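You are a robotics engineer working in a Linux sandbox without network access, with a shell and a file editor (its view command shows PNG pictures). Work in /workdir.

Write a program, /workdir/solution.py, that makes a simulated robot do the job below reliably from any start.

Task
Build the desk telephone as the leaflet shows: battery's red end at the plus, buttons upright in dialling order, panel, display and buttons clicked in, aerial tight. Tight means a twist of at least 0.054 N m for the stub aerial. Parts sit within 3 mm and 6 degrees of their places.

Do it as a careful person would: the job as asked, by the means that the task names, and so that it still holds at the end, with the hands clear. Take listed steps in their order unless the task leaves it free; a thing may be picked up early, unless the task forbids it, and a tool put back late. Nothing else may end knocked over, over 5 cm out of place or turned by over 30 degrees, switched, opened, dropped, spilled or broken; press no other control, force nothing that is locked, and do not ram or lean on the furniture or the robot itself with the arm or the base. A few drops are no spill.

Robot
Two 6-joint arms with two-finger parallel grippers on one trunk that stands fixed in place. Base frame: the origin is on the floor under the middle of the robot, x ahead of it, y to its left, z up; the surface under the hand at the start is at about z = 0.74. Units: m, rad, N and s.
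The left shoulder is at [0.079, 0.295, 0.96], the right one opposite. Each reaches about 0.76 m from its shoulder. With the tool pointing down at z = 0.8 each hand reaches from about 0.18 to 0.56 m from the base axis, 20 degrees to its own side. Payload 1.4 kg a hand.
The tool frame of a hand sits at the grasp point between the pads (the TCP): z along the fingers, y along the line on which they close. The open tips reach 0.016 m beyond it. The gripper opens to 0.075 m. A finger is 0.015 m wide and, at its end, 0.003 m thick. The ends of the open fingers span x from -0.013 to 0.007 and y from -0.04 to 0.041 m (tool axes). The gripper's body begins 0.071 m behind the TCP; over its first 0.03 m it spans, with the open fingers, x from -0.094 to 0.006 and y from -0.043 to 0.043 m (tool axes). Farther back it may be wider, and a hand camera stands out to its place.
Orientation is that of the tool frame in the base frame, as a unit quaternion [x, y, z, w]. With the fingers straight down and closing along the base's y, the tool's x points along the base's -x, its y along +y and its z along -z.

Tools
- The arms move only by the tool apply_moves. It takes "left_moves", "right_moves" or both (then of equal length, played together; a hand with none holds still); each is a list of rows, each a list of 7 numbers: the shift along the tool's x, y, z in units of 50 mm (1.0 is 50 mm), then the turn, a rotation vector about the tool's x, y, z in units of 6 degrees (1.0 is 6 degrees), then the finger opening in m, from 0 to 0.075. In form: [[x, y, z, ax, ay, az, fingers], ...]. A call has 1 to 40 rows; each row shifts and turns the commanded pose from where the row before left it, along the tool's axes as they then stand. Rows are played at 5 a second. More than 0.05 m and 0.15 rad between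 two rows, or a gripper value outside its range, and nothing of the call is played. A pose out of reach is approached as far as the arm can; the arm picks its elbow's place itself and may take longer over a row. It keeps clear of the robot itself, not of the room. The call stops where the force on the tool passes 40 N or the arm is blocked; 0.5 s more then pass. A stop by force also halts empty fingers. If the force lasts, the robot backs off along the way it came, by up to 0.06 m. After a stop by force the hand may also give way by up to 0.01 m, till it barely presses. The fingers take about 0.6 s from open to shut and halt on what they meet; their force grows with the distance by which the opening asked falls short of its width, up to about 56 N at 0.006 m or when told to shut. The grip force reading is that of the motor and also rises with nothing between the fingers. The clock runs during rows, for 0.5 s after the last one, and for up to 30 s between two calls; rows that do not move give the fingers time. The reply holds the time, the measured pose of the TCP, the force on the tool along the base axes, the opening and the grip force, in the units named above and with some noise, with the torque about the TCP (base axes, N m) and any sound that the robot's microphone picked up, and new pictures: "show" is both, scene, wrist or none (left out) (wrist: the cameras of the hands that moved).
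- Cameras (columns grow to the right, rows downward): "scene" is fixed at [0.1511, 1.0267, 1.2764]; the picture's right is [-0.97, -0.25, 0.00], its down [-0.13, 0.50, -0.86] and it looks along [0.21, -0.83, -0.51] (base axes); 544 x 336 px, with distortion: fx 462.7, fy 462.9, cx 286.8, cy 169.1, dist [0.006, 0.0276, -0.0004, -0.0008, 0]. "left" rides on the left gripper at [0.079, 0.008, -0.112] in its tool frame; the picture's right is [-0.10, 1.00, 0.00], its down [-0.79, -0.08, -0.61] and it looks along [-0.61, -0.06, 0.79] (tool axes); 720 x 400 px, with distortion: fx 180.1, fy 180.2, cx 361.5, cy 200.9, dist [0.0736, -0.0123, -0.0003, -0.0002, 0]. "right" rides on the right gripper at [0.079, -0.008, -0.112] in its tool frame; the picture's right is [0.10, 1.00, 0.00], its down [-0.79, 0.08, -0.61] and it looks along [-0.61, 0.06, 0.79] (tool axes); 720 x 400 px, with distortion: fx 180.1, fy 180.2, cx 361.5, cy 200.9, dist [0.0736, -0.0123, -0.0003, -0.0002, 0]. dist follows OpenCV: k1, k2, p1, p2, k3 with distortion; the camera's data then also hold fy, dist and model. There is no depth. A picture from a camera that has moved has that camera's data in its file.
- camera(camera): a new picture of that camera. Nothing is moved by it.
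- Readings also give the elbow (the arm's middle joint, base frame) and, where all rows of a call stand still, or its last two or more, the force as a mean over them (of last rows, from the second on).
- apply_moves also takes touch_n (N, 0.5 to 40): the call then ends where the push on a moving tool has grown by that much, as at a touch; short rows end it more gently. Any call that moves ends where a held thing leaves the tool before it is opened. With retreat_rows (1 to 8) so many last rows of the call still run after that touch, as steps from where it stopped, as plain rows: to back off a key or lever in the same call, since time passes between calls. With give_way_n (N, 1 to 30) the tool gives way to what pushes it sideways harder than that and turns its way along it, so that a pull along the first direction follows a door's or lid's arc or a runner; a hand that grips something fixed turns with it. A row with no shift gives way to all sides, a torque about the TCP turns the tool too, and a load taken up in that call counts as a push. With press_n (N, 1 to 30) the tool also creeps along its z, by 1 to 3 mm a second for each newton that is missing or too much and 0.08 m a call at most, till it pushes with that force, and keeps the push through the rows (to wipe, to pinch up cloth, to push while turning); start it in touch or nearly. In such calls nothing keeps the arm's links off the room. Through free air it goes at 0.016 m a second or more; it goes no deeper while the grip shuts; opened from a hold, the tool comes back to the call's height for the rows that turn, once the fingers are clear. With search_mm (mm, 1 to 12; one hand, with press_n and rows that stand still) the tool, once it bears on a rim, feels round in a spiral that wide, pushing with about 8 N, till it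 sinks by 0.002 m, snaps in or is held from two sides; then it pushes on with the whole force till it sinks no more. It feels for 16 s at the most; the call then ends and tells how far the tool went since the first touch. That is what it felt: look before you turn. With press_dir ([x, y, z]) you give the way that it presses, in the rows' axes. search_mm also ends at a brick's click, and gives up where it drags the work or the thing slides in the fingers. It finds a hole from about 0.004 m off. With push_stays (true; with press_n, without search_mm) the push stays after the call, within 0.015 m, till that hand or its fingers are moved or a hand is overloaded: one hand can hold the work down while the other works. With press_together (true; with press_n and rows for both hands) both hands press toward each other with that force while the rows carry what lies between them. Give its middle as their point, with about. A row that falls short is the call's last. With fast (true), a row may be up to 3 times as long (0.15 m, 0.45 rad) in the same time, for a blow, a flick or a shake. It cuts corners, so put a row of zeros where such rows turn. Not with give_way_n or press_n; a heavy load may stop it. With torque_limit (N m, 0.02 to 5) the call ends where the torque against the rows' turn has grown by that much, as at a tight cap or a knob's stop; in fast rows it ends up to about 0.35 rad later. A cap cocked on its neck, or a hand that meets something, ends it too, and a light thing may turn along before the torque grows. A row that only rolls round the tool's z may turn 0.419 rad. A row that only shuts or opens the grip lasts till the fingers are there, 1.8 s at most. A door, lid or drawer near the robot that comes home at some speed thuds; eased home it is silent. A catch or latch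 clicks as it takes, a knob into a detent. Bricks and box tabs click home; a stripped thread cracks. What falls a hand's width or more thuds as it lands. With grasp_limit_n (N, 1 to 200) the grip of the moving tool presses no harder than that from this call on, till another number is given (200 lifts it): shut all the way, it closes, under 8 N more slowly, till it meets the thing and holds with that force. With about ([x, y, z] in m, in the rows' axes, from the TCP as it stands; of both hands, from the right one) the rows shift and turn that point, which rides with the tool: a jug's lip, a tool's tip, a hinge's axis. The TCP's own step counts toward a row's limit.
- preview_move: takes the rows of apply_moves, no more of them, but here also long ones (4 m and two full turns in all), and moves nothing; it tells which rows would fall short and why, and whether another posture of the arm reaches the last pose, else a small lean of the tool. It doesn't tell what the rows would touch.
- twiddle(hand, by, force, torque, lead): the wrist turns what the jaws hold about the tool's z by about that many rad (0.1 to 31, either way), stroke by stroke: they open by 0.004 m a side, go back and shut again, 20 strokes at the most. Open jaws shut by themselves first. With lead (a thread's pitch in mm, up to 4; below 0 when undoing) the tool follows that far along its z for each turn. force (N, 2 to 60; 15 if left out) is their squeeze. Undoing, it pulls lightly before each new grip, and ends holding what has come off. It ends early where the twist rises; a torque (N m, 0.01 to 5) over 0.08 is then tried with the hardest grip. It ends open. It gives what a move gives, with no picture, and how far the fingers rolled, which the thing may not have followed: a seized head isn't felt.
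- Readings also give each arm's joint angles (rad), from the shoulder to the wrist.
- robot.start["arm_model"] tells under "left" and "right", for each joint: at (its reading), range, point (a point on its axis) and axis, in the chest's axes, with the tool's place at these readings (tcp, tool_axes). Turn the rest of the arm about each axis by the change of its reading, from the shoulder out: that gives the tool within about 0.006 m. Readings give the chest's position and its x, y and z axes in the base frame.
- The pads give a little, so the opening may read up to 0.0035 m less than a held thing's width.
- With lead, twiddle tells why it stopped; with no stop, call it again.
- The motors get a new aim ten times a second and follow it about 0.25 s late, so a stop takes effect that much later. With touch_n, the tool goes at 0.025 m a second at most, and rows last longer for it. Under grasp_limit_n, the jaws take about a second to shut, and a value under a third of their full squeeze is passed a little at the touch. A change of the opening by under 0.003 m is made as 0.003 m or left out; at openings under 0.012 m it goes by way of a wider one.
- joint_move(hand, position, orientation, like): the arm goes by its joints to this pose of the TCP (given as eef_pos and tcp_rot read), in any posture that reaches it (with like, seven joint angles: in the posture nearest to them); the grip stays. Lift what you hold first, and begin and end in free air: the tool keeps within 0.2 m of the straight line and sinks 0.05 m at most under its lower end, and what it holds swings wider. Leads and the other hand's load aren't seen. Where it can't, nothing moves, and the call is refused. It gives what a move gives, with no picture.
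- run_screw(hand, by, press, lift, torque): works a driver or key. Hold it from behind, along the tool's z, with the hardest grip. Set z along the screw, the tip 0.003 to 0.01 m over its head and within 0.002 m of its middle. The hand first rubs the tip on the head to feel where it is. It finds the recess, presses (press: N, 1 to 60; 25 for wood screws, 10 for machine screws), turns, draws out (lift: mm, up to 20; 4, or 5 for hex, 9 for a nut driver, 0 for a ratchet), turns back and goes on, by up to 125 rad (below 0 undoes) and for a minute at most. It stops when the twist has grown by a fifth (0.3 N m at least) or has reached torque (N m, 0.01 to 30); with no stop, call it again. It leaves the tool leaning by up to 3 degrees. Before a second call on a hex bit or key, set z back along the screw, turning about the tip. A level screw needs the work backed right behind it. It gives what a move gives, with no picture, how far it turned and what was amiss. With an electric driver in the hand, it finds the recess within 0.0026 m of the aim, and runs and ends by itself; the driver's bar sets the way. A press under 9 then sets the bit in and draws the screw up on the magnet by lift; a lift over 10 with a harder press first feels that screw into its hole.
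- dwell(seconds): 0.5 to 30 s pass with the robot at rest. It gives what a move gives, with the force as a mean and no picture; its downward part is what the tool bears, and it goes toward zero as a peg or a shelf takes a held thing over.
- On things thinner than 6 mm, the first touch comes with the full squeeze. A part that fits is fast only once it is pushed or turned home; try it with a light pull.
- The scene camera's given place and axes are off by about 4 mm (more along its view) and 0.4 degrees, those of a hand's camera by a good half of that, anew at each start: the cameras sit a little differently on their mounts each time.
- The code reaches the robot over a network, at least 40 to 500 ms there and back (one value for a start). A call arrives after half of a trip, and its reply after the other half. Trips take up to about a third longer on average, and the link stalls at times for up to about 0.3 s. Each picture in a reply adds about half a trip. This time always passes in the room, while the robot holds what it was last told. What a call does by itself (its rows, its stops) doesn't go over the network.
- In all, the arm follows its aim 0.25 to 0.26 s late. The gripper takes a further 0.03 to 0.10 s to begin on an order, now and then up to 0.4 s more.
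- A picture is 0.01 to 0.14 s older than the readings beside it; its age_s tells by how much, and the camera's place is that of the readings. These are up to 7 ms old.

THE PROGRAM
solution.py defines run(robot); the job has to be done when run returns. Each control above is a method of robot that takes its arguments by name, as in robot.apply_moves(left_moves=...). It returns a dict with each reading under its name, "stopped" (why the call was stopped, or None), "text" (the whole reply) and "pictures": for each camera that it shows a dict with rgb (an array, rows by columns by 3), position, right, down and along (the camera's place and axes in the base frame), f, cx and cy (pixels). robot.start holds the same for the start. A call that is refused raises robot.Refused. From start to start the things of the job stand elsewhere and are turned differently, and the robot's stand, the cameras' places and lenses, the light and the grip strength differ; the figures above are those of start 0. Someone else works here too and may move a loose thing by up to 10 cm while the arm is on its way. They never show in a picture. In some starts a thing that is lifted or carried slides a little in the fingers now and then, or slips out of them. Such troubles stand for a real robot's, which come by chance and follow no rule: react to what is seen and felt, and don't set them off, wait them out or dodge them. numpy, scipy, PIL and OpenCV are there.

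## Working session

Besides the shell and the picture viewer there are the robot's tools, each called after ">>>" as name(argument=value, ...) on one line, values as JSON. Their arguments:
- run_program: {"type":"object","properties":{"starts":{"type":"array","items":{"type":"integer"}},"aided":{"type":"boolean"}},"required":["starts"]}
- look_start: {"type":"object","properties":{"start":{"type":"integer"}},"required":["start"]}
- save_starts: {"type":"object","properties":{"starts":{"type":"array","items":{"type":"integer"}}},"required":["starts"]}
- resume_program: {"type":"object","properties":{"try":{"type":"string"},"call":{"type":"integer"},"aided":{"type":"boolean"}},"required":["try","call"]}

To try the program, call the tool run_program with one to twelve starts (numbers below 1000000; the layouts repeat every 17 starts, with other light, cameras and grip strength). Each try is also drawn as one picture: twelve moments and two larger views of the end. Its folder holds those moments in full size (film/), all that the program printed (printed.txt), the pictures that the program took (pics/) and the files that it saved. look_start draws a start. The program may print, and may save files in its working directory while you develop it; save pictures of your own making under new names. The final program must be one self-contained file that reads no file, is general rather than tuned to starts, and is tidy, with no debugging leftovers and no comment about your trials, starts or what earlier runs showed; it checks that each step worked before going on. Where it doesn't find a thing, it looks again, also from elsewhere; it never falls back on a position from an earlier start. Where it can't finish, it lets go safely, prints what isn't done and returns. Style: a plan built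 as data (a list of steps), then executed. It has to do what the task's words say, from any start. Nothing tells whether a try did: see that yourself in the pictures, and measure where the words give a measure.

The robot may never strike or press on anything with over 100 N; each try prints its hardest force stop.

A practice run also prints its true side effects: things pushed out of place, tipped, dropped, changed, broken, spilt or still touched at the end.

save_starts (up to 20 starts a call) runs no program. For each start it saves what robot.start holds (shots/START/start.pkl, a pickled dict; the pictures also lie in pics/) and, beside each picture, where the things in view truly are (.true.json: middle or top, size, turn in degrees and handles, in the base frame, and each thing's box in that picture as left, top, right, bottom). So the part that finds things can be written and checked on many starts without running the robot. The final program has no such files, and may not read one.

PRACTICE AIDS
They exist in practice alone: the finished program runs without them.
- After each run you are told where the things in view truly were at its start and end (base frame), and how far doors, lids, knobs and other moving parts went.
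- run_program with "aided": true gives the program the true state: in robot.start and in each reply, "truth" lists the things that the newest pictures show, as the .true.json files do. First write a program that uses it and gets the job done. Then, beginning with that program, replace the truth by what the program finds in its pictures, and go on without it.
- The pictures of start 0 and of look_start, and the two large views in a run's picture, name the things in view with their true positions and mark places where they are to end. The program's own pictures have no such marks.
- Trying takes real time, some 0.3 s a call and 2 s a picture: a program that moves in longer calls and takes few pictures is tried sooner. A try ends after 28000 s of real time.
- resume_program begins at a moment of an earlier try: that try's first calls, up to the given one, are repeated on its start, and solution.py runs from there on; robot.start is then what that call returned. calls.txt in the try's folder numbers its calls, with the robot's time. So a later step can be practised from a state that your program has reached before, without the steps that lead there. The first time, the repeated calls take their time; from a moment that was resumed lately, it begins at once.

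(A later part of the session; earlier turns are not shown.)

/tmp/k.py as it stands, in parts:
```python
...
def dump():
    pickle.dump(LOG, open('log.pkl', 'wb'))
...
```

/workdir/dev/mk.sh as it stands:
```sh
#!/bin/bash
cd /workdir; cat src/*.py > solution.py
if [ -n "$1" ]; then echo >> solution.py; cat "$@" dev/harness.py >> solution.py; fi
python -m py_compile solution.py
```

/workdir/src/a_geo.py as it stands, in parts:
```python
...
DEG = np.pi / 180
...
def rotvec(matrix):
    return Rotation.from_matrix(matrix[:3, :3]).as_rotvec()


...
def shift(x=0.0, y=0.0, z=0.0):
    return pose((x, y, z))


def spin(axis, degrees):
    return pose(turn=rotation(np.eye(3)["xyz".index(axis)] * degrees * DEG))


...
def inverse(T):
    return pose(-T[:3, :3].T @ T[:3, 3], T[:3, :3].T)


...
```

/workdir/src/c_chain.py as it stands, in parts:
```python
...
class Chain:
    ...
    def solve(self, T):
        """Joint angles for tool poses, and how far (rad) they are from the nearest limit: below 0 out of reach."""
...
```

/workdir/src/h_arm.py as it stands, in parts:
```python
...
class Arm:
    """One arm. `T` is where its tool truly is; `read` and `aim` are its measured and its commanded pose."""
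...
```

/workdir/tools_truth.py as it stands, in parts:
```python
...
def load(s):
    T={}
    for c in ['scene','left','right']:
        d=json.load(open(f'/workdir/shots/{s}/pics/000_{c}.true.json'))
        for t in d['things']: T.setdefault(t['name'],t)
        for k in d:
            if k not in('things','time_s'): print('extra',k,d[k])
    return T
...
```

```bash
cd /workdir; cat src/h_arm.py src/i_room.py src/j_world.py
```

```text
# ---------------------------------------------------------------- moving an arm

RESTS = {"left": flat_pose(0.24, 0.45, 1.0, 30) @ spin("y", 180), "right": shift(0.25, -0.31, 1.0) @ spin("y", 180)}


class Trouble(Exception):
    """A step did not go as it should."""


class Arm:
    """One arm. `T` is where its tool truly is; `read` and `aim` are its measured and its commanded pose."""

    def __init__(self, robot, side):
        start = robot.start
        self.robot, self.side = robot, side
        self.chain = Chain(start["arm_model"][side], pose(start["chest position"], np.array(start["chest axes"]).T))
        self.calibration = Calibration(self.chain)
        self.take(start)
        self.aim, self.opening = self.read, OPEN
        self.given = self.mount = inverse(self.read) @ View(start["pictures"][side]).read
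        self.held = self.hold = None
        self.clicked = False

    def take(self, reply):
        self.reply = reply
        self.read = pose(reply[self.side + "_eef_pos"], Rotation.from_quat(reply[self.side + "_tcp_rot"]).as_matrix())
        self.width = reply[self.side + "_width"]
        self.push = reply.get(self.side + "_mean force", reply[self.side + "_force"])[2]

    @property
    def T(self):
        return self.calibration.truth(self.read)[0]

    def command(self, aims, rest=0, **options):
        """Leads the commanded pose through the aims, in straight lines, and stays for `rest` rows."""
        rows = []
        for aim in aims:
            start, change = self.aim, gap(aim, self.aim)
            count = int(max(1, np.ceil(np.linalg.norm(change[:3]) / 0.047), np.ceil(np.linalg.norm(change[3:]) / 0.14)))
            for k in range(count):
                step = inverse(self.aim) @ nudge(start, change * (k + 1) / count)
                along, about = step[:3, 3].round(4), rotvec(step).round(4)
                rows.append([*(along / 0.05).tolist(), *(about / (6 * DEG)).tolist(), self.opening])
                self.aim = self.aim @ pose(along, rotation(about))
        rows += [[0, 0, 0, 0, 0, 0, self.opening]] * rest
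        for first in range(0, len(rows), 40):
            self.take(self.robot.apply_moves(**{self.side + "_moves": rows[first:first + 40]}, **options))
            self.clicked |= "click" in self.reply["text"]
            if self.reply["stopped"] or np.linalg.norm(gap(self.aim, self.read)[:3]) > 0.05:
                if self.reply["stopped"]:
                    self.aim = self.read
                raise Trouble(f"the {self.side} arm was held up: {self.reply['stopped'] or 'out of reach'}")

    def set_fingers(self, opening, rest=3, **options):
        self.opening = float(np.clip(opening, 0, OPEN))
        self.command([], rest, **options)

    def step(self, T, rise=0.0, rest=2):
        """Moves the aim by what lies between the tool and a true pose nearby.

        With `rise` it comes down from that far above, so that the joints' friction acts alike every time.
        """
        target = self.calibration.reading(T)
        if self.chain.solve(target)[1] < -0.12:
            raise Trouble(f"the {self.side} arm can't reach there")
        aim = nudge(self.aim, gap(target, self.read))
        if np.linalg.norm(gap(aim, target)[:3]) > 0.022:
            raise Trouble(f"something is in the {self.side} hand's way")
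        self.command([shift(z=rise * share) @ aim for share in ((1, 1, 0.75, 0.5, 0.25, 0) if rise else (0,))], rest)

    def lift(self, height):
        self.command([self.calibration.reading(shift(z=height) @ self.T)])

    def error(self, T, point):
        """By how much a point of the tool has still to move to be where it is at T."""
        return apply(T, point) - apply(self.T, point)

    def settle(self, T, within=1.0, turn=1.0, point=(0, 0, TIP), tries=6):
        """Corrects till a point of the tool is `within` so many mm of where it is at T, and the tool within `turn`
        degrees. Returns whether it got there."""
        for attempt in range(tries + 1):
            error = self.error(T, point)
            askew = np.linalg.norm(gap(T, self.T)[3:]) > turn * DEG and attempt < tries / 2
            if not askew and np.linalg.norm(error * [1, 1, 0.5]) < within * MM * (1 + 0.1 * attempt):
                return True
            if attempt < tries:
                gain = 1.0 if askew or np.linalg.norm(error) > 0.002 else 0.8
                self.step(T if askew else shift(*gain * error) @ self.T, 0.008)
        return False

    def press(self, force):
        """Pushes down in steps, up to that force or till something clicks, and eases off again."""
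        start, depth = self.aim, 0.0
        downward = gap(self.calibration.reading(shift(z=-0.01) @ self.T), self.read) / 0.01
        while not self.clicked and self.push < force - 1 and depth < 0.03:
            depth += np.clip((force - self.push) / 3000, 0.0015, 0.004)
            self.command([nudge(start, downward * depth)], 3)
            note('      press %.1f' % (depth / MM), self.reply.get(self.side + '_mean force'), (self.T[:3, 3] / MM).round(1), extra(self.reply))  #D
        self.command([nudge(start, downward * -0.001)], 1)


# ---------------------------------------------------------------- keeping clear of things

class Relief:
    """How high things stand over each millimetre of the table, also with every thing grown sideways."""

    size = np.array([1100, 1500])
    growths = {"fine": 2, "coarse": 11, "links": 45}

    def __init__(self, mat, bodies, columns=()):
        self.origin = mat.T[:2, 3] - [0.6, 0.75]
        ahead, left = np.ix_(*(self.origin[k] + np.arange(self.size[k]) * MM for k in (0, 1)))
        x, y = ahead - mat.T[0, 3], left - mat.T[1, 3]
        table = np.where((abs(x) < 0.175) & (abs(y) < 0.43), MAT_TOP, MAT_TOP - MAT_THICKNESS)
        leaflet = np.clip((x - 0.21) * 1.75, 0, 0.28) * (abs(y) < 0.22)
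        wall, clutter, stand = 2.0 * (y < -0.565), 0.12 * (y > 0.58), 0.125 * ((ahead < 0.165) & (abs(left) < 0.44))
        heights = (table + leaflet + wall + clutter + stand).astype(np.float32)
        outlines = [apply(body.T, corners) for body in bodies for corners in body.shape.corners] + list(columns)
        for corners in sorted(outlines, key=lambda points: points[:, 2].max()):
            cv2.fillConvexPoly(heights, cv2.convexHull(np.array(self.cells(corners)[::-1], np.int32).T.copy()),
                               float(corners[:, 2].max()))
        self.maps = {name: cv2.dilate(heights, np.ones((2 * grow + 1,) * 2, np.uint8))
                     for name, grow in self.growths.items()}

    def cells(self, points):
        return tuple(np.clip(np.rint((points[..., k] - self.origin[k]) / MM), 0, self.size[k] - 1).astype(np.int32)
                     for k in (0, 1))

    def over(self, name, poses, points):
        """For each pose, the least height of the points (given in its axes) over what is below them."""
        placed = (points.astype(np.float32) @ poses[:, :3, :3].transpose(0, 2, 1).astype(np.float32)
                  + poses[:, None, :3, 3].astype(np.float32))
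        return (placed[..., 2] - self.maps[name][self.cells(placed)]).min(1)

    def links_clear(self, chain, q):
        frames, spots = chain.links(q), chain.points
        least = [self.over("links", frames[link], np.array(points)) for link, points in (
            (3, np.linspace(spots[2], spots[3], 5)), (4, [spots[3], 2 * spots[4] - chain.wrist]),
            (6, [chain.wrist, (2 * chain.wrist + chain.tool[:3, 3]) / 3]))]
        return np.min(least, axis=0) - 0.045

    def clearance(self, arm, tools, q, opening, fine=True):
        """How high each of the tool's poses keeps the arm over everything, less the margins its bulkier parts need."""
        fingers, body = hand_points(round(opening / MM))
        return np.min([self.over("fine" if fine else "coarse", tools, fingers), self.over("coarse", tools, body) - 0.004,
                       self.links_clear(arm.chain, q)], axis=0)


# ---------------------------------------------------------------- what is where

def blueness(view):
    return view.blue * 300


def lever(origin, point):
    """Turns a nudge about `origin` into the same motion as a nudge about `point`."""
    A = np.eye(6)
    A[:3, 3:] = -np.cross(np.eye(3), point[:3, 3] - origin[:3, 3])
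    return A


def laid_flat(shape, T):
    """T set down on the mat, on the side that is nearest to being the lowest."""
    axis = np.argmax(abs(T[2, :3]))
    upward = T[:3, axis] * np.sign(T[2, axis])
    turn = rotation(unit(np.cross(upward, UP)) * angle_between(upward, UP) * DEG) @ T[:3, :3]
    middle = apply(T, shape.middle)
    return pose(np.r_[(middle - turn @ shape.middle)[:2], MAT_TOP - (shape.hull @ turn[2]).min()], turn)


class World:
    """The mat, the parts and the arms, all in a frame that is tied to the mat."""

    def __init__(self, robot):
        self.robot = robot
        self.arms = {side: Arm(robot, side) for side in ("left", "right")}
        self.parts = all_parts()
        self.phone = self.parts["base"]
        self.mat = Body(MAT, shift(0.48, 0.03, MAT_TOP))

    def find_mat(self):
        scene = View(self.robot.start["pictures"]["scene"])
        steps = np.arange(-0.24, 0.25, 0.02)
        self.mat.T = nudge(self.mat.T, -overlap(scene, self.mat, grid(steps, steps, [0], [0], [0], [0])))
        self.mat.doubt = spread([20, 20, 0.01], 0.01)
        scene.doubt = spread(4, 0.4)
        adjust([scene], [self.mat], (6, 4, 3, 2), blueness)
        self.mat.doubt = None
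        for arm in self.arms.values():
            self.locate(arm, self.robot.start["pictures"][arm.side])

    def find_fingers(self, arm, views):
        """Learns how the hand's camera sits on the gripper, from pictures of the open fingers."""
        fingers = Body(gripper(round(OPEN / MM)), np.eye(4), spread(3, 0.25))
        adjust([view.from_hand(arm.given) for view in views], [fingers], (6, 4, 3, 2, 1.5, 1))
        change = arm.mount @ inverse(arm.given) @ fingers.T
        arm.mount = inverse(fingers.T) @ arm.given
        arm.calibration.move_tool(change)

    def lying(self, but=()):
        """The parts that are known to lie on the table."""
        held = [arm.held for arm in self.arms.values()]
        return [part for part in self.parts.values()
                if part.T is not None and not part.fitted and part not in held and part not in but]

    def other(self, arm):
        return self.arms["left" if arm.side == "right" else "right"]

    def relief(self, arm, but=()):
        """What stands in an arm's way while the other one is at rest."""
        return Relief(self.mat, self.lying(but), [apply(RESTS[self.other(arm).side], hand_points(75)[1] * 1.3) + UP])

    def locate(self, arm, picture, learn=True):
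        """Works out from the mat where a hand's picture was taken, and lets the arm learn from that."""
        view = View(picture)
        read = arm.read = view.read @ inverse(arm.given)
        tool, doubt = arm.calibration.truth(read)
        expected = view.T = tool @ arm.mount
        A = lever(tool, view.T)
        view.blocked = gripper_mask(view, tool, arm.width)
        view.blockers = self.lying() + ([Body(arm.held.shape, tool @ arm.hold)] if arm.held else [])
        view.doubt = 4 * A @ doubt @ A.T + spread(2, 0.3)
        if not arm.calibration.sightings:
            turns = np.arange(-8, 9, 2) * DEG
            view.T = nudge(view.T, overlap(view, self.mat, grid([0], [0], [0], turns, turns, turns)))
        wide = np.trace(doubt[3:, 3:]) > (0.5 * DEG) ** 2
        adjust([view], [self.mat], (10,) * int(wide) + (6, 4, 3, 2), blueness)
        adjust([view], [self.mat], (2, 1.5, 1, 1), believed={view: expected})
        if learn:
            information = np.linalg.inv(view.sure) - np.linalg.inv(view.doubt)
            unbiased = nudge(view.T, np.linalg.solve(information + np.linalg.inv(spread(100, 20)),
                                                     np.linalg.solve(view.doubt, gap(view.T, expected))))
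            arm.calibration.learn(read, unbiased @ inverse(arm.mount), A.T @ information @ A)
            view.T = arm.calibration.truth(read)[0] @ arm.mount
        view.doubt = None
        return view

    def look(self, arm, learn=True):
        return self.locate(arm, self.robot.camera(camera=arm.side)["pictures"][arm.side], learn)

    def refit(self, part, views, give=0.4):
        """Fits a lying part to the pictures, near where it is believed. Returns how well they bear it out."""
        part.T = shift(z=part.raised) @ laid_flat(part.shape, part.T)
        radius = part.shape.radius / MM
        part.doubt = spread([4, 4, give], [60 * give / radius, 60 * give / radius, 200 / radius])
        support = adjust(views, [part], (4, 3, 2, 1.5, 1, 1))[0][0]
        part.doubt = None
        return support

    def fit_held(self, arm, view, doubt=None):
        """Fits the held part to a picture, given how it may lie off about the pinch. Returns the hold and its support."""
        own = view.from_hand(arm.mount)
        own.blockers = [Body(gripper(round(arm.width / MM)), np.eye(4))]
        pinch = lever(shift(z=TIP / 2), arm.hold)
        body = Body(arm.held.shape, arm.hold, None if doubt is None else pinch @ doubt @ pinch.T)
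        support = adjust([own], [body], (1,) if doubt is None else (3, 2, 1.5, 1, 1))[0][0]
        return body.T, support

    def watch_held(self, arm, view):
        """Keeps the known hold unless the picture shows that the part has slid or pivoted between the jaws."""
        before = self.fit_held(arm, view)[1]
        downward = np.r_[arm.T[2, :3] * [1, 0, 1], 0, 0, 0] * 2 * MM
        hold, after = self.fit_held(arm, view, spread([0.5, 0.3, 0.5], [0.4, 2, 0.4]) + np.outer(downward, downward))
        note('      held %.2f -> %.2f' % (before, after), mmdeg(gap(hold, arm.hold)))  #D
        if after > before + 0.1:
            arm.hold = hold
        return max(before, after)

    def travel(self, arm, goal):
        """Takes the hand, with what it holds, over everything else to a pose in free air."""
        relief, start, routes = self.relief(arm), arm.T, []
        outward = unit((start[:3, 3] + goal[:3, 3] - 2 * arm.chain.points[0]) * [1, 1, 0])
        load = apply(arm.hold, arm.held.shape.points[::4]) if arm.held else None
        lowest = min(start[2, 3], goal[2, 3])
        for inward, rise in sorted(itertools.product((0, 0.03, 0.08), (0, 0.015, 0.03, 0.05, 0.08, 0.12, 0.17)), key=sum):
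            corners = np.array([start, *(shift(*-inward * outward[:2], max(0, lowest + rise - T[2, 3])) @ T
                                         for T in (start, goal)), goal])
            q, room = arm.calibration.postures(corners)
            if room[1:].min() < -0.1:
                continue
            legs = [np.linspace(a, b, 2 + int(abs(b - a).max() / 0.04)) for a, b in zip(q, q[1:])]
            tools = arm.calibration.model(legs[1], False)
            free = relief.clearance(arm, tools, legs[1], max(arm.opening, arm.width), False).min()
            if arm.held:
                free = min(free, relief.over("coarse", tools, load).min())
            routes.append((free, legs))
            if free > 0.012:
                break
        if not routes:
            raise Trouble(f"the {arm.side} arm can't get there")
        aims = []
        for leg in max(routes, key=lambda route: route[0])[1]:
            if abs(leg[-1] - leg[0]).max() > 0.003:
                aims += spaced(arm.chain.forward(leg)) + [arm.chain.forward(leg[-1])]
        arm.command(aims + [arm.calibration.reading(goal)])


def spaced(poses):
    """Some of a close sequence of poses, the last among them, about a row apart."""
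    lengths = np.cumsum([0] + [max(np.linalg.norm(step[:3]) / 0.04, np.linalg.norm(step[3:]) / 0.12)
                               for step in map(gap, poses[1:], poses)])
    marks = np.linspace(0, lengths[-1], 2 + int(lengths[-1]))[1:]
    index = np.clip(np.searchsorted(lengths, marks), 1, len(poses) - 1)
    return [nudge(poses[k], gap(poses[k], poses[k - 1]) * (mark - lengths[k]) / (lengths[k] - lengths[k - 1]))
            for mark, k in zip(marks, index)]
```

```bash
cd /workdir; cat src/l_route.py src/m_skills.py; for f in ex9 known0 harness load pv replay snap calls sheet; do echo "## $f"; cat dev/$f.py; done; cat tools_truth.py
```

```text
# ---------------------------------------------------------------- choosing grips, and places to grip anew

HOVER = 0.03
Hop = collections.namedtuple("Hop", "cost arm start grip end release")


def effort(world, arm, relief, kind, poses, spare, seated=False):
    """For each pose of a part and each of its grips, what it costs the arm to hold it so (inf where it can't).

    The fingers are taken to stand `spare` (m) wider than the part.
    """
    tools = poses[:, None] @ kind.tools
    lean = np.degrees(np.arccos(np.clip(-tools[..., 2, 2], -1, 1)))
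    steepest = 60 if kind is AERIAL and not seated else 46 if not seated else 2 if kind is AERIAL else 32
    costs = np.full(lean.shape, np.inf)
    for width in np.unique(kind.widths):
        index = np.nonzero((lean < steepest) & (abs(tools[..., 2, 1]) < 0.4) & (kind.widths == width))
        q, room = arm.calibration.postures(tools[index])
        index, q, room = tuple(i[room > 0.02] for i in index), q[room > 0.02], room[room > 0.02]
        if len(q):
            room = np.minimum(room, arm.calibration.postures(shift(z=HOVER) @ tools[index])[1])
            free = relief.clearance(arm, tools[index], q, min(OPEN, width + spare))
            cost = ((1.0 if seated else 0.4) * (lean[index] / 40) ** 2 + 8 * np.maximum(0, 0.25 - room) ** 2
                    + 0.3 * np.maximum(0, 1 - free / 0.004) + kind.costs[index[1]])
            costs[index] = np.where((room > 0.0) & (free > (-0.001 if seated else 0.0005)), cost, np.inf)
    return costs


def free_places(world, relief, part):
    """Poses on the mat where the part can be set down: as it lies now, or on a side that is nearer to upright."""
    shape = part.shape
    now = laid_flat(shape, part.T)
    sides = [laid_flat(shape, T) for T in (np.eye(4), spin("x", 90), spin("x", -90))]
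    sides = [now] * int(now[2, 2] < 0.5 and part.kind is BUTTON) + sides[:3 if now[2, 2] < -0.5 else 1]
    places = []
    for side in sides:
        side = shift(*-apply(side, shape.middle)[:2]) @ side
        outline = apply(side, grid(*(np.linspace(a, b, 2 + int((b - a) / 0.02)) for a, b in zip(shape.low, shape.high))))
        outline = np.unique(np.round(outline * [1, 1, 0], 4), axis=0)
        spots = grid(np.arange(-0.15, 0.1, 0.025), np.arange(-0.4, 0.41, 0.025)) + world.mat.T[:2, 3]
        turns = np.array([spin("z", yaw) for yaw in range(0, 360, 20)])
        poses = (np.array([shift(x, y, MAT_TOP) for x, y in spots])[:, None] @ turns).reshape(-1, 4, 4)
        corners = outline @ poses[:, :3, :3].transpose(0, 2, 1) + poses[:, None, :3, 3] - world.mat.T[:3, 3]
        free = (abs(corners[..., :2]) < MAT.high[:2] - 0.012).all((1, 2)) & (relief.over("coarse", poses, outline) > -MM)
        places.append(poses[free] @ shift(z=-MAT_TOP) @ side)
    return np.concatenate(places)


def toppling(kind, costs):
    """Setting-down costs, given that a button may be let go leaning a little. Also returns the grips to pose by."""
    grip = np.arange(costs.shape[1])
    steps = np.array([0, -1, 1, -2, 2] if kind is BUTTON else [0])
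    others = grip // len(ALL_ROUND) * len(ALL_ROUND) + (grip + steps[:, None]) % len(ALL_ROUND)
    options = costs[:, others] + 0.25 * abs(steps)[:, None]
    return options.min(1), others[options.argmin(1), grip]


def first_hop(world, part, goal, seated=True):
    """The first of the fewest and easiest carries that bring a part to a goal.

    `start` and `end` are the part's poses before and after the carry. `release` is None if that ends at
    the goal, else the grip whose tool pose is used to set the part down.
    """
    kind, arms = part.kind, list(world.arms.values())
    reliefs = [world.relief(arm, but=[part]) for arm in arms]
    starts, goals = part.T @ kind.twins, goal @ kind.twins

    def table(poses, spare, seated=False):
        return np.array([effort(world, arm, relief, kind, poses, spare, seated) for arm, relief in zip(arms, reliefs)])

    picking, ending = table(starts, 0.012), table(goals, 0.007, seated)
    holding, ends, releases = ending.min(1), goals[ending.argmin(1)], np.full(ending.shape[::2], -1)
    if (picking.min(1) + holding).min() > 1.8:
        places = free_places(world, reliefs[0], part)
        spots = places[:, :2, 3]
        detour = np.linalg.norm(spots - part.T[:2, 3], axis=1) + np.linalg.norm(spots - goal[:2, 3], axis=1)
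        crowded = reliefs[0].maps["links"][reliefs[0].cells(places[:, :3, 3])] > MAT_TOP + MM
        taking = table(places, 0.012)
        setting, posed = map(np.array, zip(*(toppling(kind, costs) for costs in taking)))
        for _ in range(3):
            onward = (taking + holding[:, None]).min((0, 2))
            if len(kind.twins) > 2:
                spot = np.unique(spots.round(3), axis=0, return_inverse=True)[1]
                onward = minimum(onward, spot, spot)
            total = setting + (onward + 1.0 + detour + 0.15 * crowded)[:, None]
            best, better = total.argmin(1), total.min(1) < holding
            holding = np.minimum(holding, total.min(1))
            ends[better] = places[best[better]]
            releases[better] = np.take_along_axis(posed, best[:, None], 1)[:, 0][better]
    total = picking + holding[:, None]
    a, twin, grip = np.unravel_index(total.argmin(), total.shape)
    if not np.isfinite(total.min()):
        raise Trouble(f"no way is open to move the {part.name}")
    return Hop(total.min(), arms[a], starts[twin], grip, ends[a, grip], releases[a, grip] if releases[a, grip] >= 0 else None)


# ---------------------------------------------------------------- taking, setting down and fitting

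def clear_way(world, arm):
    """Sends the other arm to its rest."""
    other = world.other(arm)
    if np.linalg.norm(other.T[:3, 3] - RESTS[other.side][:3, 3]) > 0.04:
        world.travel(other, RESTS[other.side])


def take(world, part, hop):
    """Grips a lying part, learns how it sits in the fingers and lifts it a little."""
    arm, width = hop.arm, part.kind.widths[hop.grip]
    grip = inverse(part.T) @ hop.start @ part.kind.tools[hop.grip]
    clear_way(world, arm)
    arm.opening = min(OPEN, width + 0.012)
    world.travel(arm, shift(z=HOVER) @ part.T @ grip)
    T0 = part.T  #D
    support = world.refit(part, [world.look(arm)])
    note(' take', part.name, arm.side, 'lean %.0f' % angle_between(arm.T[:3, 2], -UP), 'sup %.2f' % support, mmdeg(gap(part.T, T0)))  #D
    if support < 0.35:
        raise Trouble(f"the {part.name} is not where it was")
    arm.step(shift(z=0.010) @ part.T @ grip)
    arm.settle(part.T @ grip, 1.2, 1.2)
    e = mmdeg(gap(arm.T, part.T @ grip))  #D
    arm.set_fingers(0, 4)
    if not -0.004 < arm.width - width < 0.0015:
        raise Trouble(f"the fingers missed the {part.name}")
    view = world.look(arm)
    off = gap(inverse(arm.T) @ part.T @ grip, np.eye(4)) * [1, 0, 1, 0, 1, 0]
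    arm.held, arm.hold = part, nudge(np.eye(4), off) @ inverse(grip)
    level = np.r_[np.cross(arm.T[2, :3], [0, 1, 0]), 0, 0, 0] * 1.5 * MM
    H = arm.hold  #D
    arm.hold, support = world.fit_held(arm, view, spread(0.3, 0.4) + np.outer(level, level))
    note('   grip', e, 'w %.1f' % (arm.width / MM), 'sup %.2f' % support, mmdeg(gap(arm.hold, H)), 'sz %.2f' % (arm.calibration.truth(arm.read)[1][2, 2] ** .5 / MM))  #D
    arm.lift(0.025)


def let_go(arm, spare):
    arm.set_fingers(arm.width + spare)
    arm.held = None
    arm.lift(0.035)


def set_down(world, part, hop):
    """Sets the held part down on the mat."""
    arm, tool = hop.arm, hop.end @ part.kind.tools[hop.release]

    def resting(T):
        return shift(z=MAT_TOP - apply(T @ arm.hold, part.shape.hull)[:, 2].min()) @ T

    world.travel(arm, shift(z=0.02) @ resting(tool))
    world.watch_held(arm, world.look(arm))
    arm.step(shift(z=0.004) @ resting(tool))
    arm.step(shift(z=-0.0005) @ resting(arm.T))
    note('   put', 'z %.1f' % ((arm.T[2, 3] - resting(arm.T)[2, 3]) / MM), arm.push, 'tilt %.0f' % angle_between((arm.T @ arm.hold)[:3, 2], UP))  #D
    part.T = laid_flat(part.shape, arm.T @ arm.hold)
    let_go(arm, 0.012)


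def insert(world, part, hop):
    """Brings the held part into its seat on the phone and lets go."""
    arm, phone = hop.arm, world.phone
    seat = inverse(phone.T) @ hop.end

    def above(height):
        return shift(z=height) @ phone.T @ seat @ inverse(arm.hold)

    def sight(free=True):
        """Looks at the phone and the held part; returns how the part lies off its seat."""
        view = world.look(arm, free)
        T0 = phone.T  #D
        support = world.refit(phone, [view], 1.0)
        world.watch_held(arm, view)
        off = gap(view.T @ inverse(arm.mount) @ arm.hold, phone.T @ seat)
        note('    sight phone %.2f' % support, mmdeg(gap(phone.T, T0)), 'off', mmdeg(off), 'push', arm.push)  #D
        return off

    world.travel(arm, above(part.depth + 0.016))
    sight()
    for attempt in range(5):
        arm.step(above(part.depth + 0.004), 0.008 * (attempt > 0))
        sight()
        n = world.robot.n  #D
        arm.settle(above(part.depth + 0.002), 0.5, 0.8, arm.hold[:3, 3])
        note('    settled in', world.robot.n - n, mmdeg(gap(arm.T @ arm.hold, above(part.depth + 0.002) @ arm.hold)))  #D
        arm.clicked = False
        arm.step(shift(z=-arm.error(above(part.depth - 0.0055), arm.hold[:3, 3])[2] * -1) @ arm.T)
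        note('    kin', mmdeg(gap(arm.T @ arm.hold, above(0) @ arm.hold)), extra(arm.reply))  #D
        off = sight(False)
        if off[2] < part.depth - 0.002:
            break
        arm.lift(0.008)
    else:
        raise Trouble(f"the {part.name} does not go in")
    arm.press(32 if part.clicks else 5)
    sight(False)  #D
    let_go(arm, 0.007)
    part.T = phone.T @ seat
    view = world.look(arm); s = world.refit(phone, [view], 1.0); part.T = phone.T @ seat; view.blockers = [phone]; s1 = adjust([view], [part], (1,))[0][0]; part.doubt = spread(2, 3)  #D
    s2 = adjust([view], [part], (3, 2, 1.5, 1, 1))[0][0]; part.doubt = None; note('   done %.2f seated %.2f free %.2f' % (s, s1, s2), mmdeg(gap(part.T, phone.T @ seat)))  #D
    phone.shape, part.fitted = phone.shape.joined(part.shape, part.seat), True
## ex9
def fit(W, name):
    part = W.parts[name]
    for _ in range(5):
        hop = first_hop(W, part, W.phone.T @ part.seat); take(W, part, hop)
        if hop.release is None: return insert(W, part, hop)
        set_down(W, part, hop)
def begin(robot):
    W = World(robot); W.find_mat(); known0(W)
    for side, spots in (('right', [(.33, -.15, .86, 10), (.36, -.05, .84, 40)]), ('left', [(.36, .42, .88, 0), (.38, .2, .86, -30)])):
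        arm = W.arms[side]; clear_way(W, arm); vs = [View(W.robot.start['pictures'][side])]
        for x, y, z, yaw in spots: W.travel(arm, shift(x, y, z) @ spin('z', yaw) @ spin('y', 180)); vs.append(W.look(arm))
        W.find_fingers(arm, vs)
    return W
def main(robot):
    W = begin(robot)
    for n in ('speaker', 'battery', 'board', 'panel', 'display', 'button 5', 'button 6', 'button call', 'button 2', 'handset'): fit(W, n)
## known0
def known0(W):
    d = W.mat.T[:2, 3] - [0.3797, 0.129]
    for n, (x, y, yaw, tilt) in {'base': (381, 134.4, -94.2, 0), 'panel': (365, 329.1, -90, 0), 'handset': (365, 447.3, -90, 0), 'speaker': (425.3, 557.9, 0, 0), 'battery': (210.8, 362, -109.5, 0),
          'board': (498, -75, -90, 0), 'display': (509, -261.5, -55, 0), 'aerial': (409, -174, 129.5, 90), 'button 1': (273, -199.5, -131.5, 90), 'button 2': (344, -98.4, 53, 90), 'button 3': (231, -85, -68, 90),
          'button 4': (364, -175.4, 78, 90), 'button 5': (310, -82.5, -97, 0), 'button 6': (413.6, -30.5, -82, 0), 'button call': (324.3, 2, 57, 90), 'button 7': (380, -123.5, 91, 90), 'button 8': (232, 57.5, 148, 90),
          'button 9': (313, -174, -90, 0), 'button 0': (311, -128, -95, 0), 'button #': (258, -134, -84, 0), 'button *': (362, -30, -93, 0)}.items():
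        p = W.parts[n]; p.T = laid_flat(p.shape, flat_pose(x*MM+d[0], y*MM+d[1], 0, yaw) @ spin('x', tilt) @ shift(*-p.shape.middle))
    W.parts['board'].T[2, 3] += 0.008; W.parts['board'].raised = .008
## harness
import pickle, time, traceback
class Rec:
    "logs every call without its pixels"
    now = None
    def __init__(s, robot): s.r, s.start, s.Refused, s.log, s.n = robot, robot.start, robot.Refused, [], 0; Rec.now = s
    def __getattr__(s, name):
        def call(**kw):
            r = getattr(s.r, name)(**kw); s.n += 1
            s.log.append((name, kw, {**r, 'pictures': {k: {a: b for a, b in p.items() if a != 'rgb'} for k, p in r.get('pictures', {}).items()}}))
            return r
        return call
np.set_printoptions(precision=2, suppress=True, linewidth=170)
NOTES = []
def note(*a): NOTES.append(' '.join(map(str, ('#%d' % Rec.now.n, *a))))
def mmdeg(d): return (np.asarray(d)/np.repeat([MM,DEG],3)).round(1)
def extra(r):
    return ' | '.join(l for l in r['text'].split('\n') if not re.match(r'(t:|left|right|chest|truth|picture)',l))[:400]
def run(robot):
    R = Rec(robot); t = time.process_time()
    try: main(R)
    except Exception: note(traceback.format_exc()); print(traceback.format_exc()[-300:])
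    finally:
        print('calls', R.n, 'cpu %.0f' % (time.process_time()-t)); pickle.dump((robot.start, R.log), open('rec.pkl', 'wb')); open('notes.txt', 'w').write('\n'.join(NOTES) + '\n')
## load
import glob,sys,pickle,time,os
sys.path.insert(0,'/workdir/dev'); sys.path.insert(0,'/workdir')
for _f in sorted(glob.glob('/workdir/src/*.py')): exec(compile(open(_f).read(),_f,'exec'))
from sheet import sheet,pics
np.set_printoptions(precision=3, suppress=True, linewidth=170)
def start(s): return pickle.load(open(f'/workdir/shots/{s}/start.pkl','rb'))
## pv
"pv.py run cols zoom x0,y0,w,h n n n ... : crops of a run's pictures by call number (turned upright); dN = overlay"
import sys,glob,cv2,numpy as np,pickle
sys.path.insert(0,'/workdir/dev'); from sheet import sheet
def files(d):
    fs=[f for f in sorted(glob.glob(f'{d}/pics/*.png'),key=lambda f:int(f.split('/')[-1].split('_')[0])) if not f.split('/')[-1].startswith('000_')]
    ns=[int(l.split()[0]) for l in open(f'{d}/calls.txt') if 'camera' in l]
    return dict(zip(ns,fs))
if __name__=='__main__':
    run,cols,z=sys.argv[1],int(sys.argv[2]),float(sys.argv[3]); x,y,w,h=map(int,sys.argv[4].split(',')); ims=[]
    d=glob.glob(f'/workdir/runs/{run}*')[0]; F=files(d)
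    for n in sys.argv[5:]:
        if n[0]=='d':
            im=cv2.imread(glob.glob(f'{d}/dbg_{int(n[1:]):04d}.jpg')[0])[...,::-1]; im=cv2.resize(im[2*y:2*(y+h),2*x:2*(x+w)],None,fx=z/2,fy=z/2,interpolation=cv2.INTER_AREA if z<2 else cv2.INTER_CUBIC)
        else:
            im=cv2.imread(F[int(n)])[...,::-1]
            if 'scene' not in F[int(n)]: im=im[::-1,::-1]
            im=cv2.resize(im[y:y+h,x:x+w],None,fx=z,fy=z,interpolation=cv2.INTER_CUBIC)
        ims.append((255*(im/255.)**.75).astype(np.uint8))
    sheet(ims,cols,'/tmp/a.png',sys.argv[5:])
## replay
"Replays a recorded run through its own solution.py; snapshots of the world at each call"
import sys,glob,pickle,copy,cv2,numpy as np,types,io,contextlib,os
sys.path.insert(0,'/workdir/dev'); from pv import files
class End(BaseException): pass
class Fake:
    class Refused(Exception): pass
    def __init__(s,d,stop=None):
        s.start,s.log=pickle.load(open(d+'/rec.pkl','rb')); s.F=files(d); s.k=0; s.stop=stop; s.hook=None
    def __getattr__(s,name):
        def call(**kw):
            if s.hook: s.hook(s.k,name,kw)
            if s.k>=len(s.log) or s.k==s.stop: raise End()
            n,kw0,r=s.log[s.k]; s.k+=1
            if n!=name: print('diverged at',s.k,n,name); raise End()
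            r=copy.deepcopy(r)
            for p in r.get('pictures',{}).values(): p['rgb']=cv2.imread(s.F[s.k])[...,::-1].copy()
            return r
        return call
def rundir(run): return sorted(glob.glob(f'/workdir/runs/{run}*'))[0]
def module(d):
    m=types.ModuleType('sol'); sys.modules['sol']=m; exec(compile(open(d+'/solution.py').read(),d+'/solution.py','exec'),m.__dict__); return m
## snap
"snap(run): replays a run; returns {call: (view, world copy, side)} for every located picture. overlay() draws edges."
import sys; sys.path.insert(0,'/workdir/dev')
from replay import *
from sheet import sheet
def snap(run,stop=None,entry='main'):
    d=rundir(run); m=module(d); F=Fake(d,stop); out={}; last=[]
    ol=m.World.locate
    def locate(self,arm,picture,*a,**k):
        v=ol(self,arm,picture,*a,**k); last[:]=[F.k,v,self,arm]; return v
    m.World.locate=locate
    def hook(k,name,kw):
        if last:
            n,v,W,arm=last; last.clear()
            out[n]=types.SimpleNamespace(view=v,side=arm.side,T={k:(None if p.T is None else p.T.copy()) for k,p in W.parts.items()},shape={k:p.shape for k,p in W.parts.items()},
                 held=arm.held and arm.held.name,hold=arm.hold,mount=arm.mount,width=arm.width,tool=v.T@m.inverse(arm.mount),mat=W.mat,W=W)
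    F.hook=hook
    cwd=os.getcwd(); os.chdir('/tmp')
    with contextlib.redirect_stdout(io.StringIO()):
        try: getattr(m,entry)(m.Rec(F))
        except BaseException as e: hook(0,0,0)
    os.chdir(cwd)
    return m,out
def overlay(view,bodies,box=None,z=4,centre=None,size=(160,120)):
    im=cv2.resize((255*(view.rgb/255.)**.75).astype(np.uint8),None,fx=z,fy=z,interpolation=cv2.INTER_CUBIC)
    for b,c in zip(bodies,[(255,0,0),(255,255,0),(0,255,255),(255,0,255),(0,255,0)]*9):
        i=view.seen(b)
        for p in view.project(b.shape.points[i]@b.T[:3,:3].T+b.T[:3,3]): cv2.circle(im,tuple(np.round(((p+.5)*z-.5)*8).astype(int)),8,c,-1,cv2.LINE_AA,3)
    if centre is not None:
        u,v=view.project(np.asarray(centre)); im=cv2.getRectSubPix(im,(int(size[0]*z),int(size[1]*z)),(float(u*z),float(v*z)))
    return im[::-1,::-1].copy()
## calls
"calls.py run a b : readings of calls a..b"
import sys; sys.path.insert(0,'/workdir/dev')
from load import *
np.set_printoptions(precision=1,suppress=True,linewidth=200)
d=sorted(glob.glob(f'/workdir/runs/{sys.argv[1]}*'))[0]; st,log=pickle.load(open(d+'/rec.pkl','rb')); a,b=map(int,sys.argv[2:4])
rd=lambda r,s: pose(r[s+'_eef_pos'],Rotation.from_quat(r[s+'_tcp_rot']).as_matrix()); A={s:rd(st,s) for s in ('left','right')}
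for k,(n,kw,r) in enumerate(log,1):
    if n=='camera':
        if a<=k<=b: print(k,'camera',kw['camera'])
        continue
    s=kw.get('hand') or ('left' if 'left_moves' in kw else 'right')
    for row in kw.get(s+'_moves',[]):
        row=np.array(row); A[s]=A[s]@pose((row[:3]*.05).round(4),rotation((row[3:6]*6*DEG).round(4)))
    ex=' | '.join(l for l in r['text'].split('\n') if not re.match(r'(t:|left|right|chest|truth|picture)',l))
    T=rd(r,s)
    if a<=k<=b or (ex and len(sys.argv)>4): print(k,n[:5],s[0],len(kw.get(s+'_moves',[])),T[:3,3]*1e3,'z',(T[:3,2]*100).round(),'yaw %.0f'%yaw_of(T),'lag',gap(T,A[s])/np.repeat([MM,DEG],3),'F',r[s+'_force'],'w',r[s+'_width'],ex[:300])
    if r['stopped'] or n!='apply_moves': A[s]=T
## sheet
import pickle,cv2,numpy as np
def pics(run):
    out=[]
    for tag,side,cp,cR,r in pickle.load(open(f'/workdir/runs/{run}/log.pkl','rb')):
        if side in r.get('pictures',{}): out.append((tag,side,r))
    return out
def sheet(ims,cols,path,labels=None):
    h=max(i.shape[0] for i in ims);w=max(i.shape[1] for i in ims)
    rows=-(-len(ims)//cols);S=np.zeros((rows*h,cols*w,3),np.uint8)
    for k,i in enumerate(ims):
        i=np.ascontiguousarray(i[...,::-1] if i.ndim==3 else np.dstack([i]*3))
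        if labels is not None: cv2.putText(i,str(labels[k]),(3,14),0,0.5,(0,255,255),1,cv2.LINE_AA)
        S[k//cols*h:k//cols*h+i.shape[0],k%cols*w:k%cols*w+i.shape[1]]=i
    cv2.imwrite(path,S)
import json,sys
def load(s):
    T={}
    for c in ['scene','left','right']:
        d=json.load(open(f'/workdir/shots/{s}/pics/000_{c}.true.json'))
        for t in d['things']: T.setdefault(t['name'],t)
        for k in d:
            if k not in('things','time_s'): print('extra',k,d[k])
    return T
if __name__=='__main__':
    for s in range(17):
        T=load(s)
        print('---',s, json.load(open(f'/workdir/shots/{s}/pics/000_scene.json'))['position'])
        for n,t in T.items():
            ex={k:v for k,v in t.items() if k not in('name','centre','size','yaw','tilt','foot_top_z','box')}
            if s<3 or 'button' not in n: print(f"{n:22s}",t['centre'],t['size'],t['yaw'],t['tilt'],t['foot_top_z'],ex if ex else '')
```

```bash
cd /workdir; ls runs; ls runs/013_start34 | head -20; cat runs/013_start34/notes.txt | cut -c1-190 | head -90; python - <<'E'
import json
d=json.load(open('shots/0/pics/000_scene.true.json'))
for t in d['things']: print(t['name'],t['centre'],t['size'],t['yaw'],t['tilt'])
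E
```

```text
002_start1
003_start0
004_start0
004_start6
005_start0
006_start0
007_start12
007_start13
007_start3
007_start4
008_start12
008_start3
009_start12
009_start3
010_start0
011_start0
012_start0
012_start17
012_start34
013_start0
013_start17
013_start34
calls.txt
film
film.png
notes.txt
pics
printed.txt
rec.pkl
solution.py
#12  take speaker left lean 0 sup 0.70 [ 0.4 -0.6 -0.  -0.7  0.2  2.1]
#18    grip [-0.3 -1.  -1.2 -0.2  0.6 -0.9] w 20.3 sup 0.53 [-1.5  0.1 -0.1 -0.  -0.1  0. ] sz 2.06
#21       held 0.60 -> 0.61 [0.  0.  0.1 0.1 0.  0. ]
#21     sight phone 0.69 [-0.1 -0.5  0.4  0.1  0.1  0. ] off [ 0.7  2.4 18.1  0.   0.8  0.6] push 1.4
#23       held 0.55 -> 0.55 [-0.2  0.1  0.2  0.1 -0.2  0. ]
#23     sight phone 0.70 [-0.1 -0.2 -0.1 -0.  -0.  -0. ] off [ 0.8  0.2  8.5 -0.4 -0.4  0. ] push 1.29
#24     settled in 1 [ 0.4 -0.3 -0.  -0.3 -0.2 -0.1]
#25     kin [ 0.2  1.4  1.1  0.2 -0.2 -0.2] 
#26       held 0.42 -> 0.49 [-0.2  0.1 -1.5  0.1 -2.8  0. ]
#26     sight phone 0.70 [ 0.2  0.3 -0.  -0.   0.   0. ] off [-0.2  1.   1.   0.3 -0.3 -0.2] push 3.98
#27       press 1.5 [-0.33, -0.93, 7.84] [342.7  76.8 771.9] 
#29       held 0.42 -> 0.51 [-0.2 -0.  -2.   0.1 -3.4  0. ]
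#29     sight phone 0.70 [-0.1  0.  -0.  -0.  -0.  -0. ] off [ 0.   1.1  0.9  0.5 -0.5 -0.4] push 5.6
#32    done 0.68 seated 0.52 free 0.72 [ 0.   1.9  3.7 -0.7  0.4  0.3]
#34  take battery left lean 10 sup 0.59 [ 0.2 -1.9 -0.1 -0.3  0.2 -1. ]
#38    grip [-0.4 -0.1 -1.6  0.1  0.2  0.6] w 30.9 sup 0.51 [ 0.1 -0.4  0.1  0.   0.1 -0.2] sz 1.37
#41       held 0.47 -> 0.68 [ 0.6  0.   0.6 -0.1  3.5  0.1]
#41     sight phone 0.40 [-0.1 -0.4 -0.4 -0.1 -0.4 -0.1] off [-2.5  2.5 20.6 -3.1  1.2 -0.2] push 1.2
#43       held 0.69 -> 0.71 [ 0.  -0.1  0.3 -0.   0.6 -0.1]
#43     sight phone 0.40 [ 0.7 -1.7 -1.8 -0.8 -0.9 -0.8] off [ 0.5  0.  12.8  0.1  0.6  0.9] push 1.31
#45     settled in 2 [-0.   0.1  0.5 -0.  -0.4  0.5]
#46     kin [-0.4 -0.9  2.5 -0.5 -0.2  0.3] 
#47       held 0.55 -> 0.60 [ 0.  -0.2 -0.5 -0.1 -1.1  0.1]
#47     sight phone 0.68 [-0.4 -1.3  2.2  0.9  1.2  0.9] off [ 0.9  1.7  0.4 -1.4 -1.3 -0.5] push 10.92
#49       held 0.57 -> 0.60 [-0.2 -0.1  0.  -0.1 -0.7  0. ]
#49     sight phone 0.68 [-0.2 -0.1 -0.  -0.  -0.  -0. ] off [ 0.9  1.7  0.3 -1.4 -1.3 -0.5] push 12.0
#52    done 0.65 seated 0.46 free 0.72 [ 0.6  0.1 -1.1 -1.   2.4  0.5]
#55  take board right lean 20 sup 0.58 [ 0.5 -1.  -0.7  0.   0.  -0. ]
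#61    grip [ 1.1  0.4 -0.6  0.4  0.   0.2] w 26.7 sup 0.53 [ 1.2  0.   0.2 -0.1  0.2 -0.1] sz 1.32
#64       held 0.44 -> 0.64 [-0.5  0.1  2.1  0.  -0.7  0.4]
#64     sight phone 0.46 [ 0.   0.5  0.2  0.5 -0.  -0. ] off [-1.   0.4 22.2 -0.1  0.5  0.3] push 0.7
#66       held 0.57 -> 0.71 [-0.9 -0.   0.4 -0.  -0.2  0.1]
#66     sight phone 0.48 [-0.4  0.6 -0.   0.  -0.1 -0. ] off [ 0.9  2.  12.4  0.2  0.1 -0.3] push 1.17
#69     settled in 3 [ 0.1 -0.2  0.   0.   0.2 -0.5]
#70     kin [ 0.4 -0.4  4.8  0.   0.2 -0.5] 
#71       held 0.74 -> 0.75 [-0.  -0.1 -0.1  0.1 -0.1  0. ]
#71     sight phone 0.65 [ 0.1  1.7 -0.5 -0.5  0.1  0.1] off [ 0.2 -1.8  5.8  0.7  0.  -0.5] push 8.79
#74       held 0.76 -> 0.76 [ 0.  -0.1 -0.   0.1  0.  -0.1]
#74     sight phone 0.66 [ 0.4  0.7 -0.1 -0.   0.  -0. ] off [-2.9 -4.5 12.2 -0.2  1.  -0.5] push 0.76
#80     settled in 6 [-1.5 -1.6 -1.5 -0.4  0.2 -0.2]
#81     kin [-0.5  0.1  6.  -0.1 -0.1 -0.1] 
#82       held 0.72 -> 0.73 [ 0.   0.   0.   0.1  0.1 -0.2]
#82     sight phone 0.65 [-0.5  0.9  0.1  0.   0.   0.1] off [ 1.9 -0.1  6.5  0.  -0.3 -0.3] push 3.03
#85       held 0.62 -> 0.70 [ 0.2 -0.4 -0.6  0.3  0.3  0. ]
#85     sight phone 0.66 [ 0.2 -0.2 -0.  -0.  -0.  -0. ] off [ 1.8 -0.3 16.3 -0.3  0.1 -0.3] push 0.16
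#91     settled in 6 [-0.2  0.9  0.6 -0.3  0.2 -0.1]
#92     kin [ 1.4  2.9  4.8  0.2  0.  -0.1] 
#93       held 0.71 -> 0.72 [-0.2  0.   0.4 -0.  -0.1  0. ]
#93     sight phone 0.63 [-0.1  0.2 -0.   0.   0.   0. ] off [ 2.9  3.4  6.2  0.4 -0.2 -0.1] push 6.2
#96       held 0.71 -> 0.73 [ 0.  -0.1 -0.   0.   0.1 -0.2]
#96     sight phone 0.66 [ 0.1  0.1  0.1  0.  -0.  -0.1] off [-3.4 -3.2  8.8 -0.7  1.  -0.1] push -0.52
#102     settled in 6 [ 0.2 -0.1  1.3  0.2 -0.2  0.1]
#103     kin [-0.5 -0.7  2.6  0.2 -0.   0.2] 
#104       held 0.71 -> 0.74 [ 0.2 -0.1 -0.1 -0.1  0.3 -0.2]
#104     sight phone 0.64 [-0.1 -1.   0.   0.  -0.   0. ] off [ 0.   0.9  3.3  0.4 -0.   0.2] push 1.2
#105       press 1.5 [-2.01, -1.59, 1.12] [429.6  95.1 776.6] 
#106       press 3.0 [-0.7, -0.16, 0.94] [429.8  95.4 775.5] 
#107       press 4.5 [2.76, 2.5, 4.26] [429.3  95.6 772.9] 
#109       held 0.70 -> 0.73 [-0.1 -0.1 -0.1  0.1 -0.3 -0.1]
#109     sight phone 0.64 [-0.3  0.9  0.1  0.  -0.1  0. ] off [ 0.   0.9 -0.2  0.7  0.2  0.2] push -0.8
#112    done 0.66 seated 0.64 free 0.80 [ 0.1  0.4 -1.3  0.1 -0.3  0.2]
#115  take panel left lean 1 sup 0.53 [ 0.2  2.7 -0.4  0.   0.2 -0. ]
#120    grip [-0.7  0.2 -0.3 -0.1  0.  -0.2] w 39.2 sup 0.55 [-1.1  0.  -0.2  0.2 -0.1 -0.4] sz 0.39
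#123       held 0.52 -> 0.52 [-0.1 -0.1  0.  -0.  -0.   0. ]
#123     sight phone 0.62 [ 0.1  2.3  0.  -0.3  0.1  0. ] off [ 1.8 -6.3 19.6 -0.3 -0.6 -0.4] push -1.4
#125       held 0.51 -> 0.52 [-0.1 -0.2  0.2  0.1 -0.   0. ]
#125     sight phone 0.60 [-0.   0.4 -0.   0.1 -0.1 -0. ] off [-3.2  1.  10.9  0.2  0.7  0.3] push -0.3
#130     settled in 5 [ 0.3 -0.1 -0.8 -0.2 -0.   0.2]
#131     kin [-0.2 -0.8  0.7 -0.2 -0.   0. ] 
#132       held 0.49 -> 0.50 [ 0.1 -0.1  0.1 -0.   0.2  0.1]
#132     sight phone 0.61 [ 0.4 -1.3 -0.3  0.1  0.2 -0. ] off [-0.4  0.1  1.2 -0.1 -0.1  0.2] push 3.34
#133       press 4.0 [0.33, -0.28, 9.19] [447.1 108.1 795.9] 
#134       press 8.0 [1.99, -1.26, 14.01] [446.7 108.2 795. ] 
#135       press 12.0 [1.82, -1.97, 20.8] [447.6 109.3 792.9] heard: snap
#136       press 15.7 [-1.06, -1.05, 25.13] [447.4 110.1 792.1] 
#137       press 18.0 [-2.83, -1.07, 28.26] [446.1 110.9 790.3] 
#138       press 19.5 [1.01, -4.19, 29.59] [445.9 111.3 790.2] 
#139       press 21.0 [-3.12, -1.64, 28.9] [445.7 111.5 788.7] 
#140       press 22.5 [-4.33, -1.39, 29.05] [445.3 111.9 787.6] 
#141       press 24.0 [-1.61, -2.25, 30.85] [444.5 112.2 786. ] 
#142       press 25.5 [1.17, -4.05, 32.98] [444.3 112.3 785.7] 
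#144       held 0.31 -> 0.50 [-0.1 -0.4 -1.4  0.9 -0.7  0.2]
#144     sight phone 0.49 [-0.2 -1.5  0.2  0.1  0.2 -0.2] off [ 0.6  3.5  0.3 -0.1  0.2  0.3] push -0.7
#147    done 0.52 seated 0.32 free 0.50 [ 0.5  3.5 -0.1 -0.1  0.4  0.2]
#150  take display right lean 0 sup 0.76 [-0.3  0.1  0.1  0.7  0.3  0.5]
#155    grip [ 1.1  0.2  0.4 -0.5  0.2  0.1] w 30.9 sup 0.75 [ 0.1 -0.   0.2 -0.1  0.3 -0. ] sz 1.19
#158       held 0.71 -> 0.74 [-0.2  0.   0.1 -0.1  0.4 -0.1]
#160    put z -0.0 2.82 tilt 1
#165  take display left lean 0 sup 0.78 [ 1.8  1.8  0.5  0.4  0.1 -0.5]
#170    grip [ 0.5 -0.6  1.2 -0.2  0.3 -0. ] w 30.9 sup 0.77 [ 0.3  0.1 -0.   0.1  0.2 -0.1] sz 0.52
telephone base [0.381, 0.135, 0.758] [0.19, 0.18, 0.024] -94.0 0
phone cell pack [0.211, 0.363, 0.752] [0.046, 0.032, 0.012] -109.0 0
round loudspeaker [0.425, 0.558, 0.753] [0.036, 0.036, 0.014] -55.0 0
main circuit board [0.498, -0.075, 0.759] [0.1, 0.056, 0.011] -90.0 0
cordless handset [0.365, 0.448, 0.764] [0.044, 0.162, 0.036] -90.0 0
keypad panel [0.365, 0.33, 0.758] [0.132, 0.18, 0.024] -90.0 0
display unit [0.509, -0.261, 0.755] [0.08, 0.032, 0.018] -55.0 0
number one button [0.273, -0.199, 0.753] [0.02, 0.014, 0.017] -132.0 90
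number two button [0.344, -0.098, 0.753] [0.02, 0.014, 0.017] 53.0 90
number three button [0.231, -0.085, 0.753] [0.02, 0.014, 0.017] -68.0 90
number four button [0.364, -0.175, 0.753] [0.02, 0.014, 0.017] 78.0 90
number five button [0.31, -0.082, 0.754] [0.02, 0.014, 0.017] -97.0 0
number six button [0.414, -0.03, 0.754] [0.02, 0.014, 0.017] -82.0 0
call button [0.324, 0.002, 0.753] [0.02, 0.014, 0.017] 57.0 90
number seven button [0.38, -0.123, 0.753] [0.02, 0.014, 0.017] 91.0 90
number eight button [0.232, 0.058, 0.753] [0.02, 0.014, 0.017] 148.0 90
```

View /workdir/start0/pics/000_scene.png

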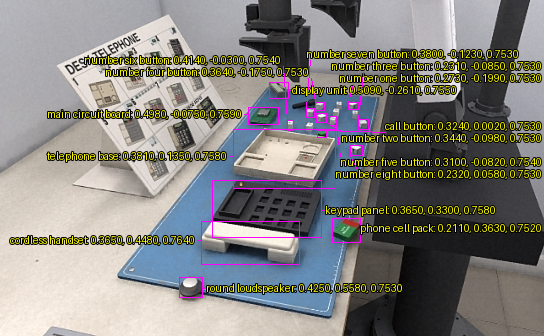

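```bash
cd /workdir; cat > dev/ex10.py <<'E'
def main(robot):
    arm = Arm(robot, 'left'); out = []
    def rows(aims):
        T, rs = arm.read, []
        for A in aims:
            s = inverse(T) @ A; rs.append([*(s[:3, 3] / .05).tolist(), *(rotvec(s) / (6 * DEG)).tolist(), 0.04]); T = A
        return rs
    for y in (-0.1, 0.1, 0.35):
        for pitch in (0, -25, 25):
            for yaw in range(-180, 180, 30):
                R = spin('z', yaw) @ spin('y', 180 - pitch)
                aims = [shift(0.33, y, 0.9) @ spin('z', yaw / 2) @ spin('y', 180), shift(0.33, y, 0.85) @ R] + [shift(x, y, 0.775) @ R for x in np.arange(0.33, 0.15, -0.005)]
                q, room = arm.chain.solve(np.array(aims))
                if room[:6].min() < 0: continue
                r = robot.preview_move(left_moves=rows(aims))
                out.append((y, pitch, yaw, np.array(aims), room, r['text']))
    pickle.dump(out, open('prev.pkl', 'wb'))
    print(out[0][-1][:600])
E
dev/mk.sh dev/ex10.py
```

```text
(no output)
```

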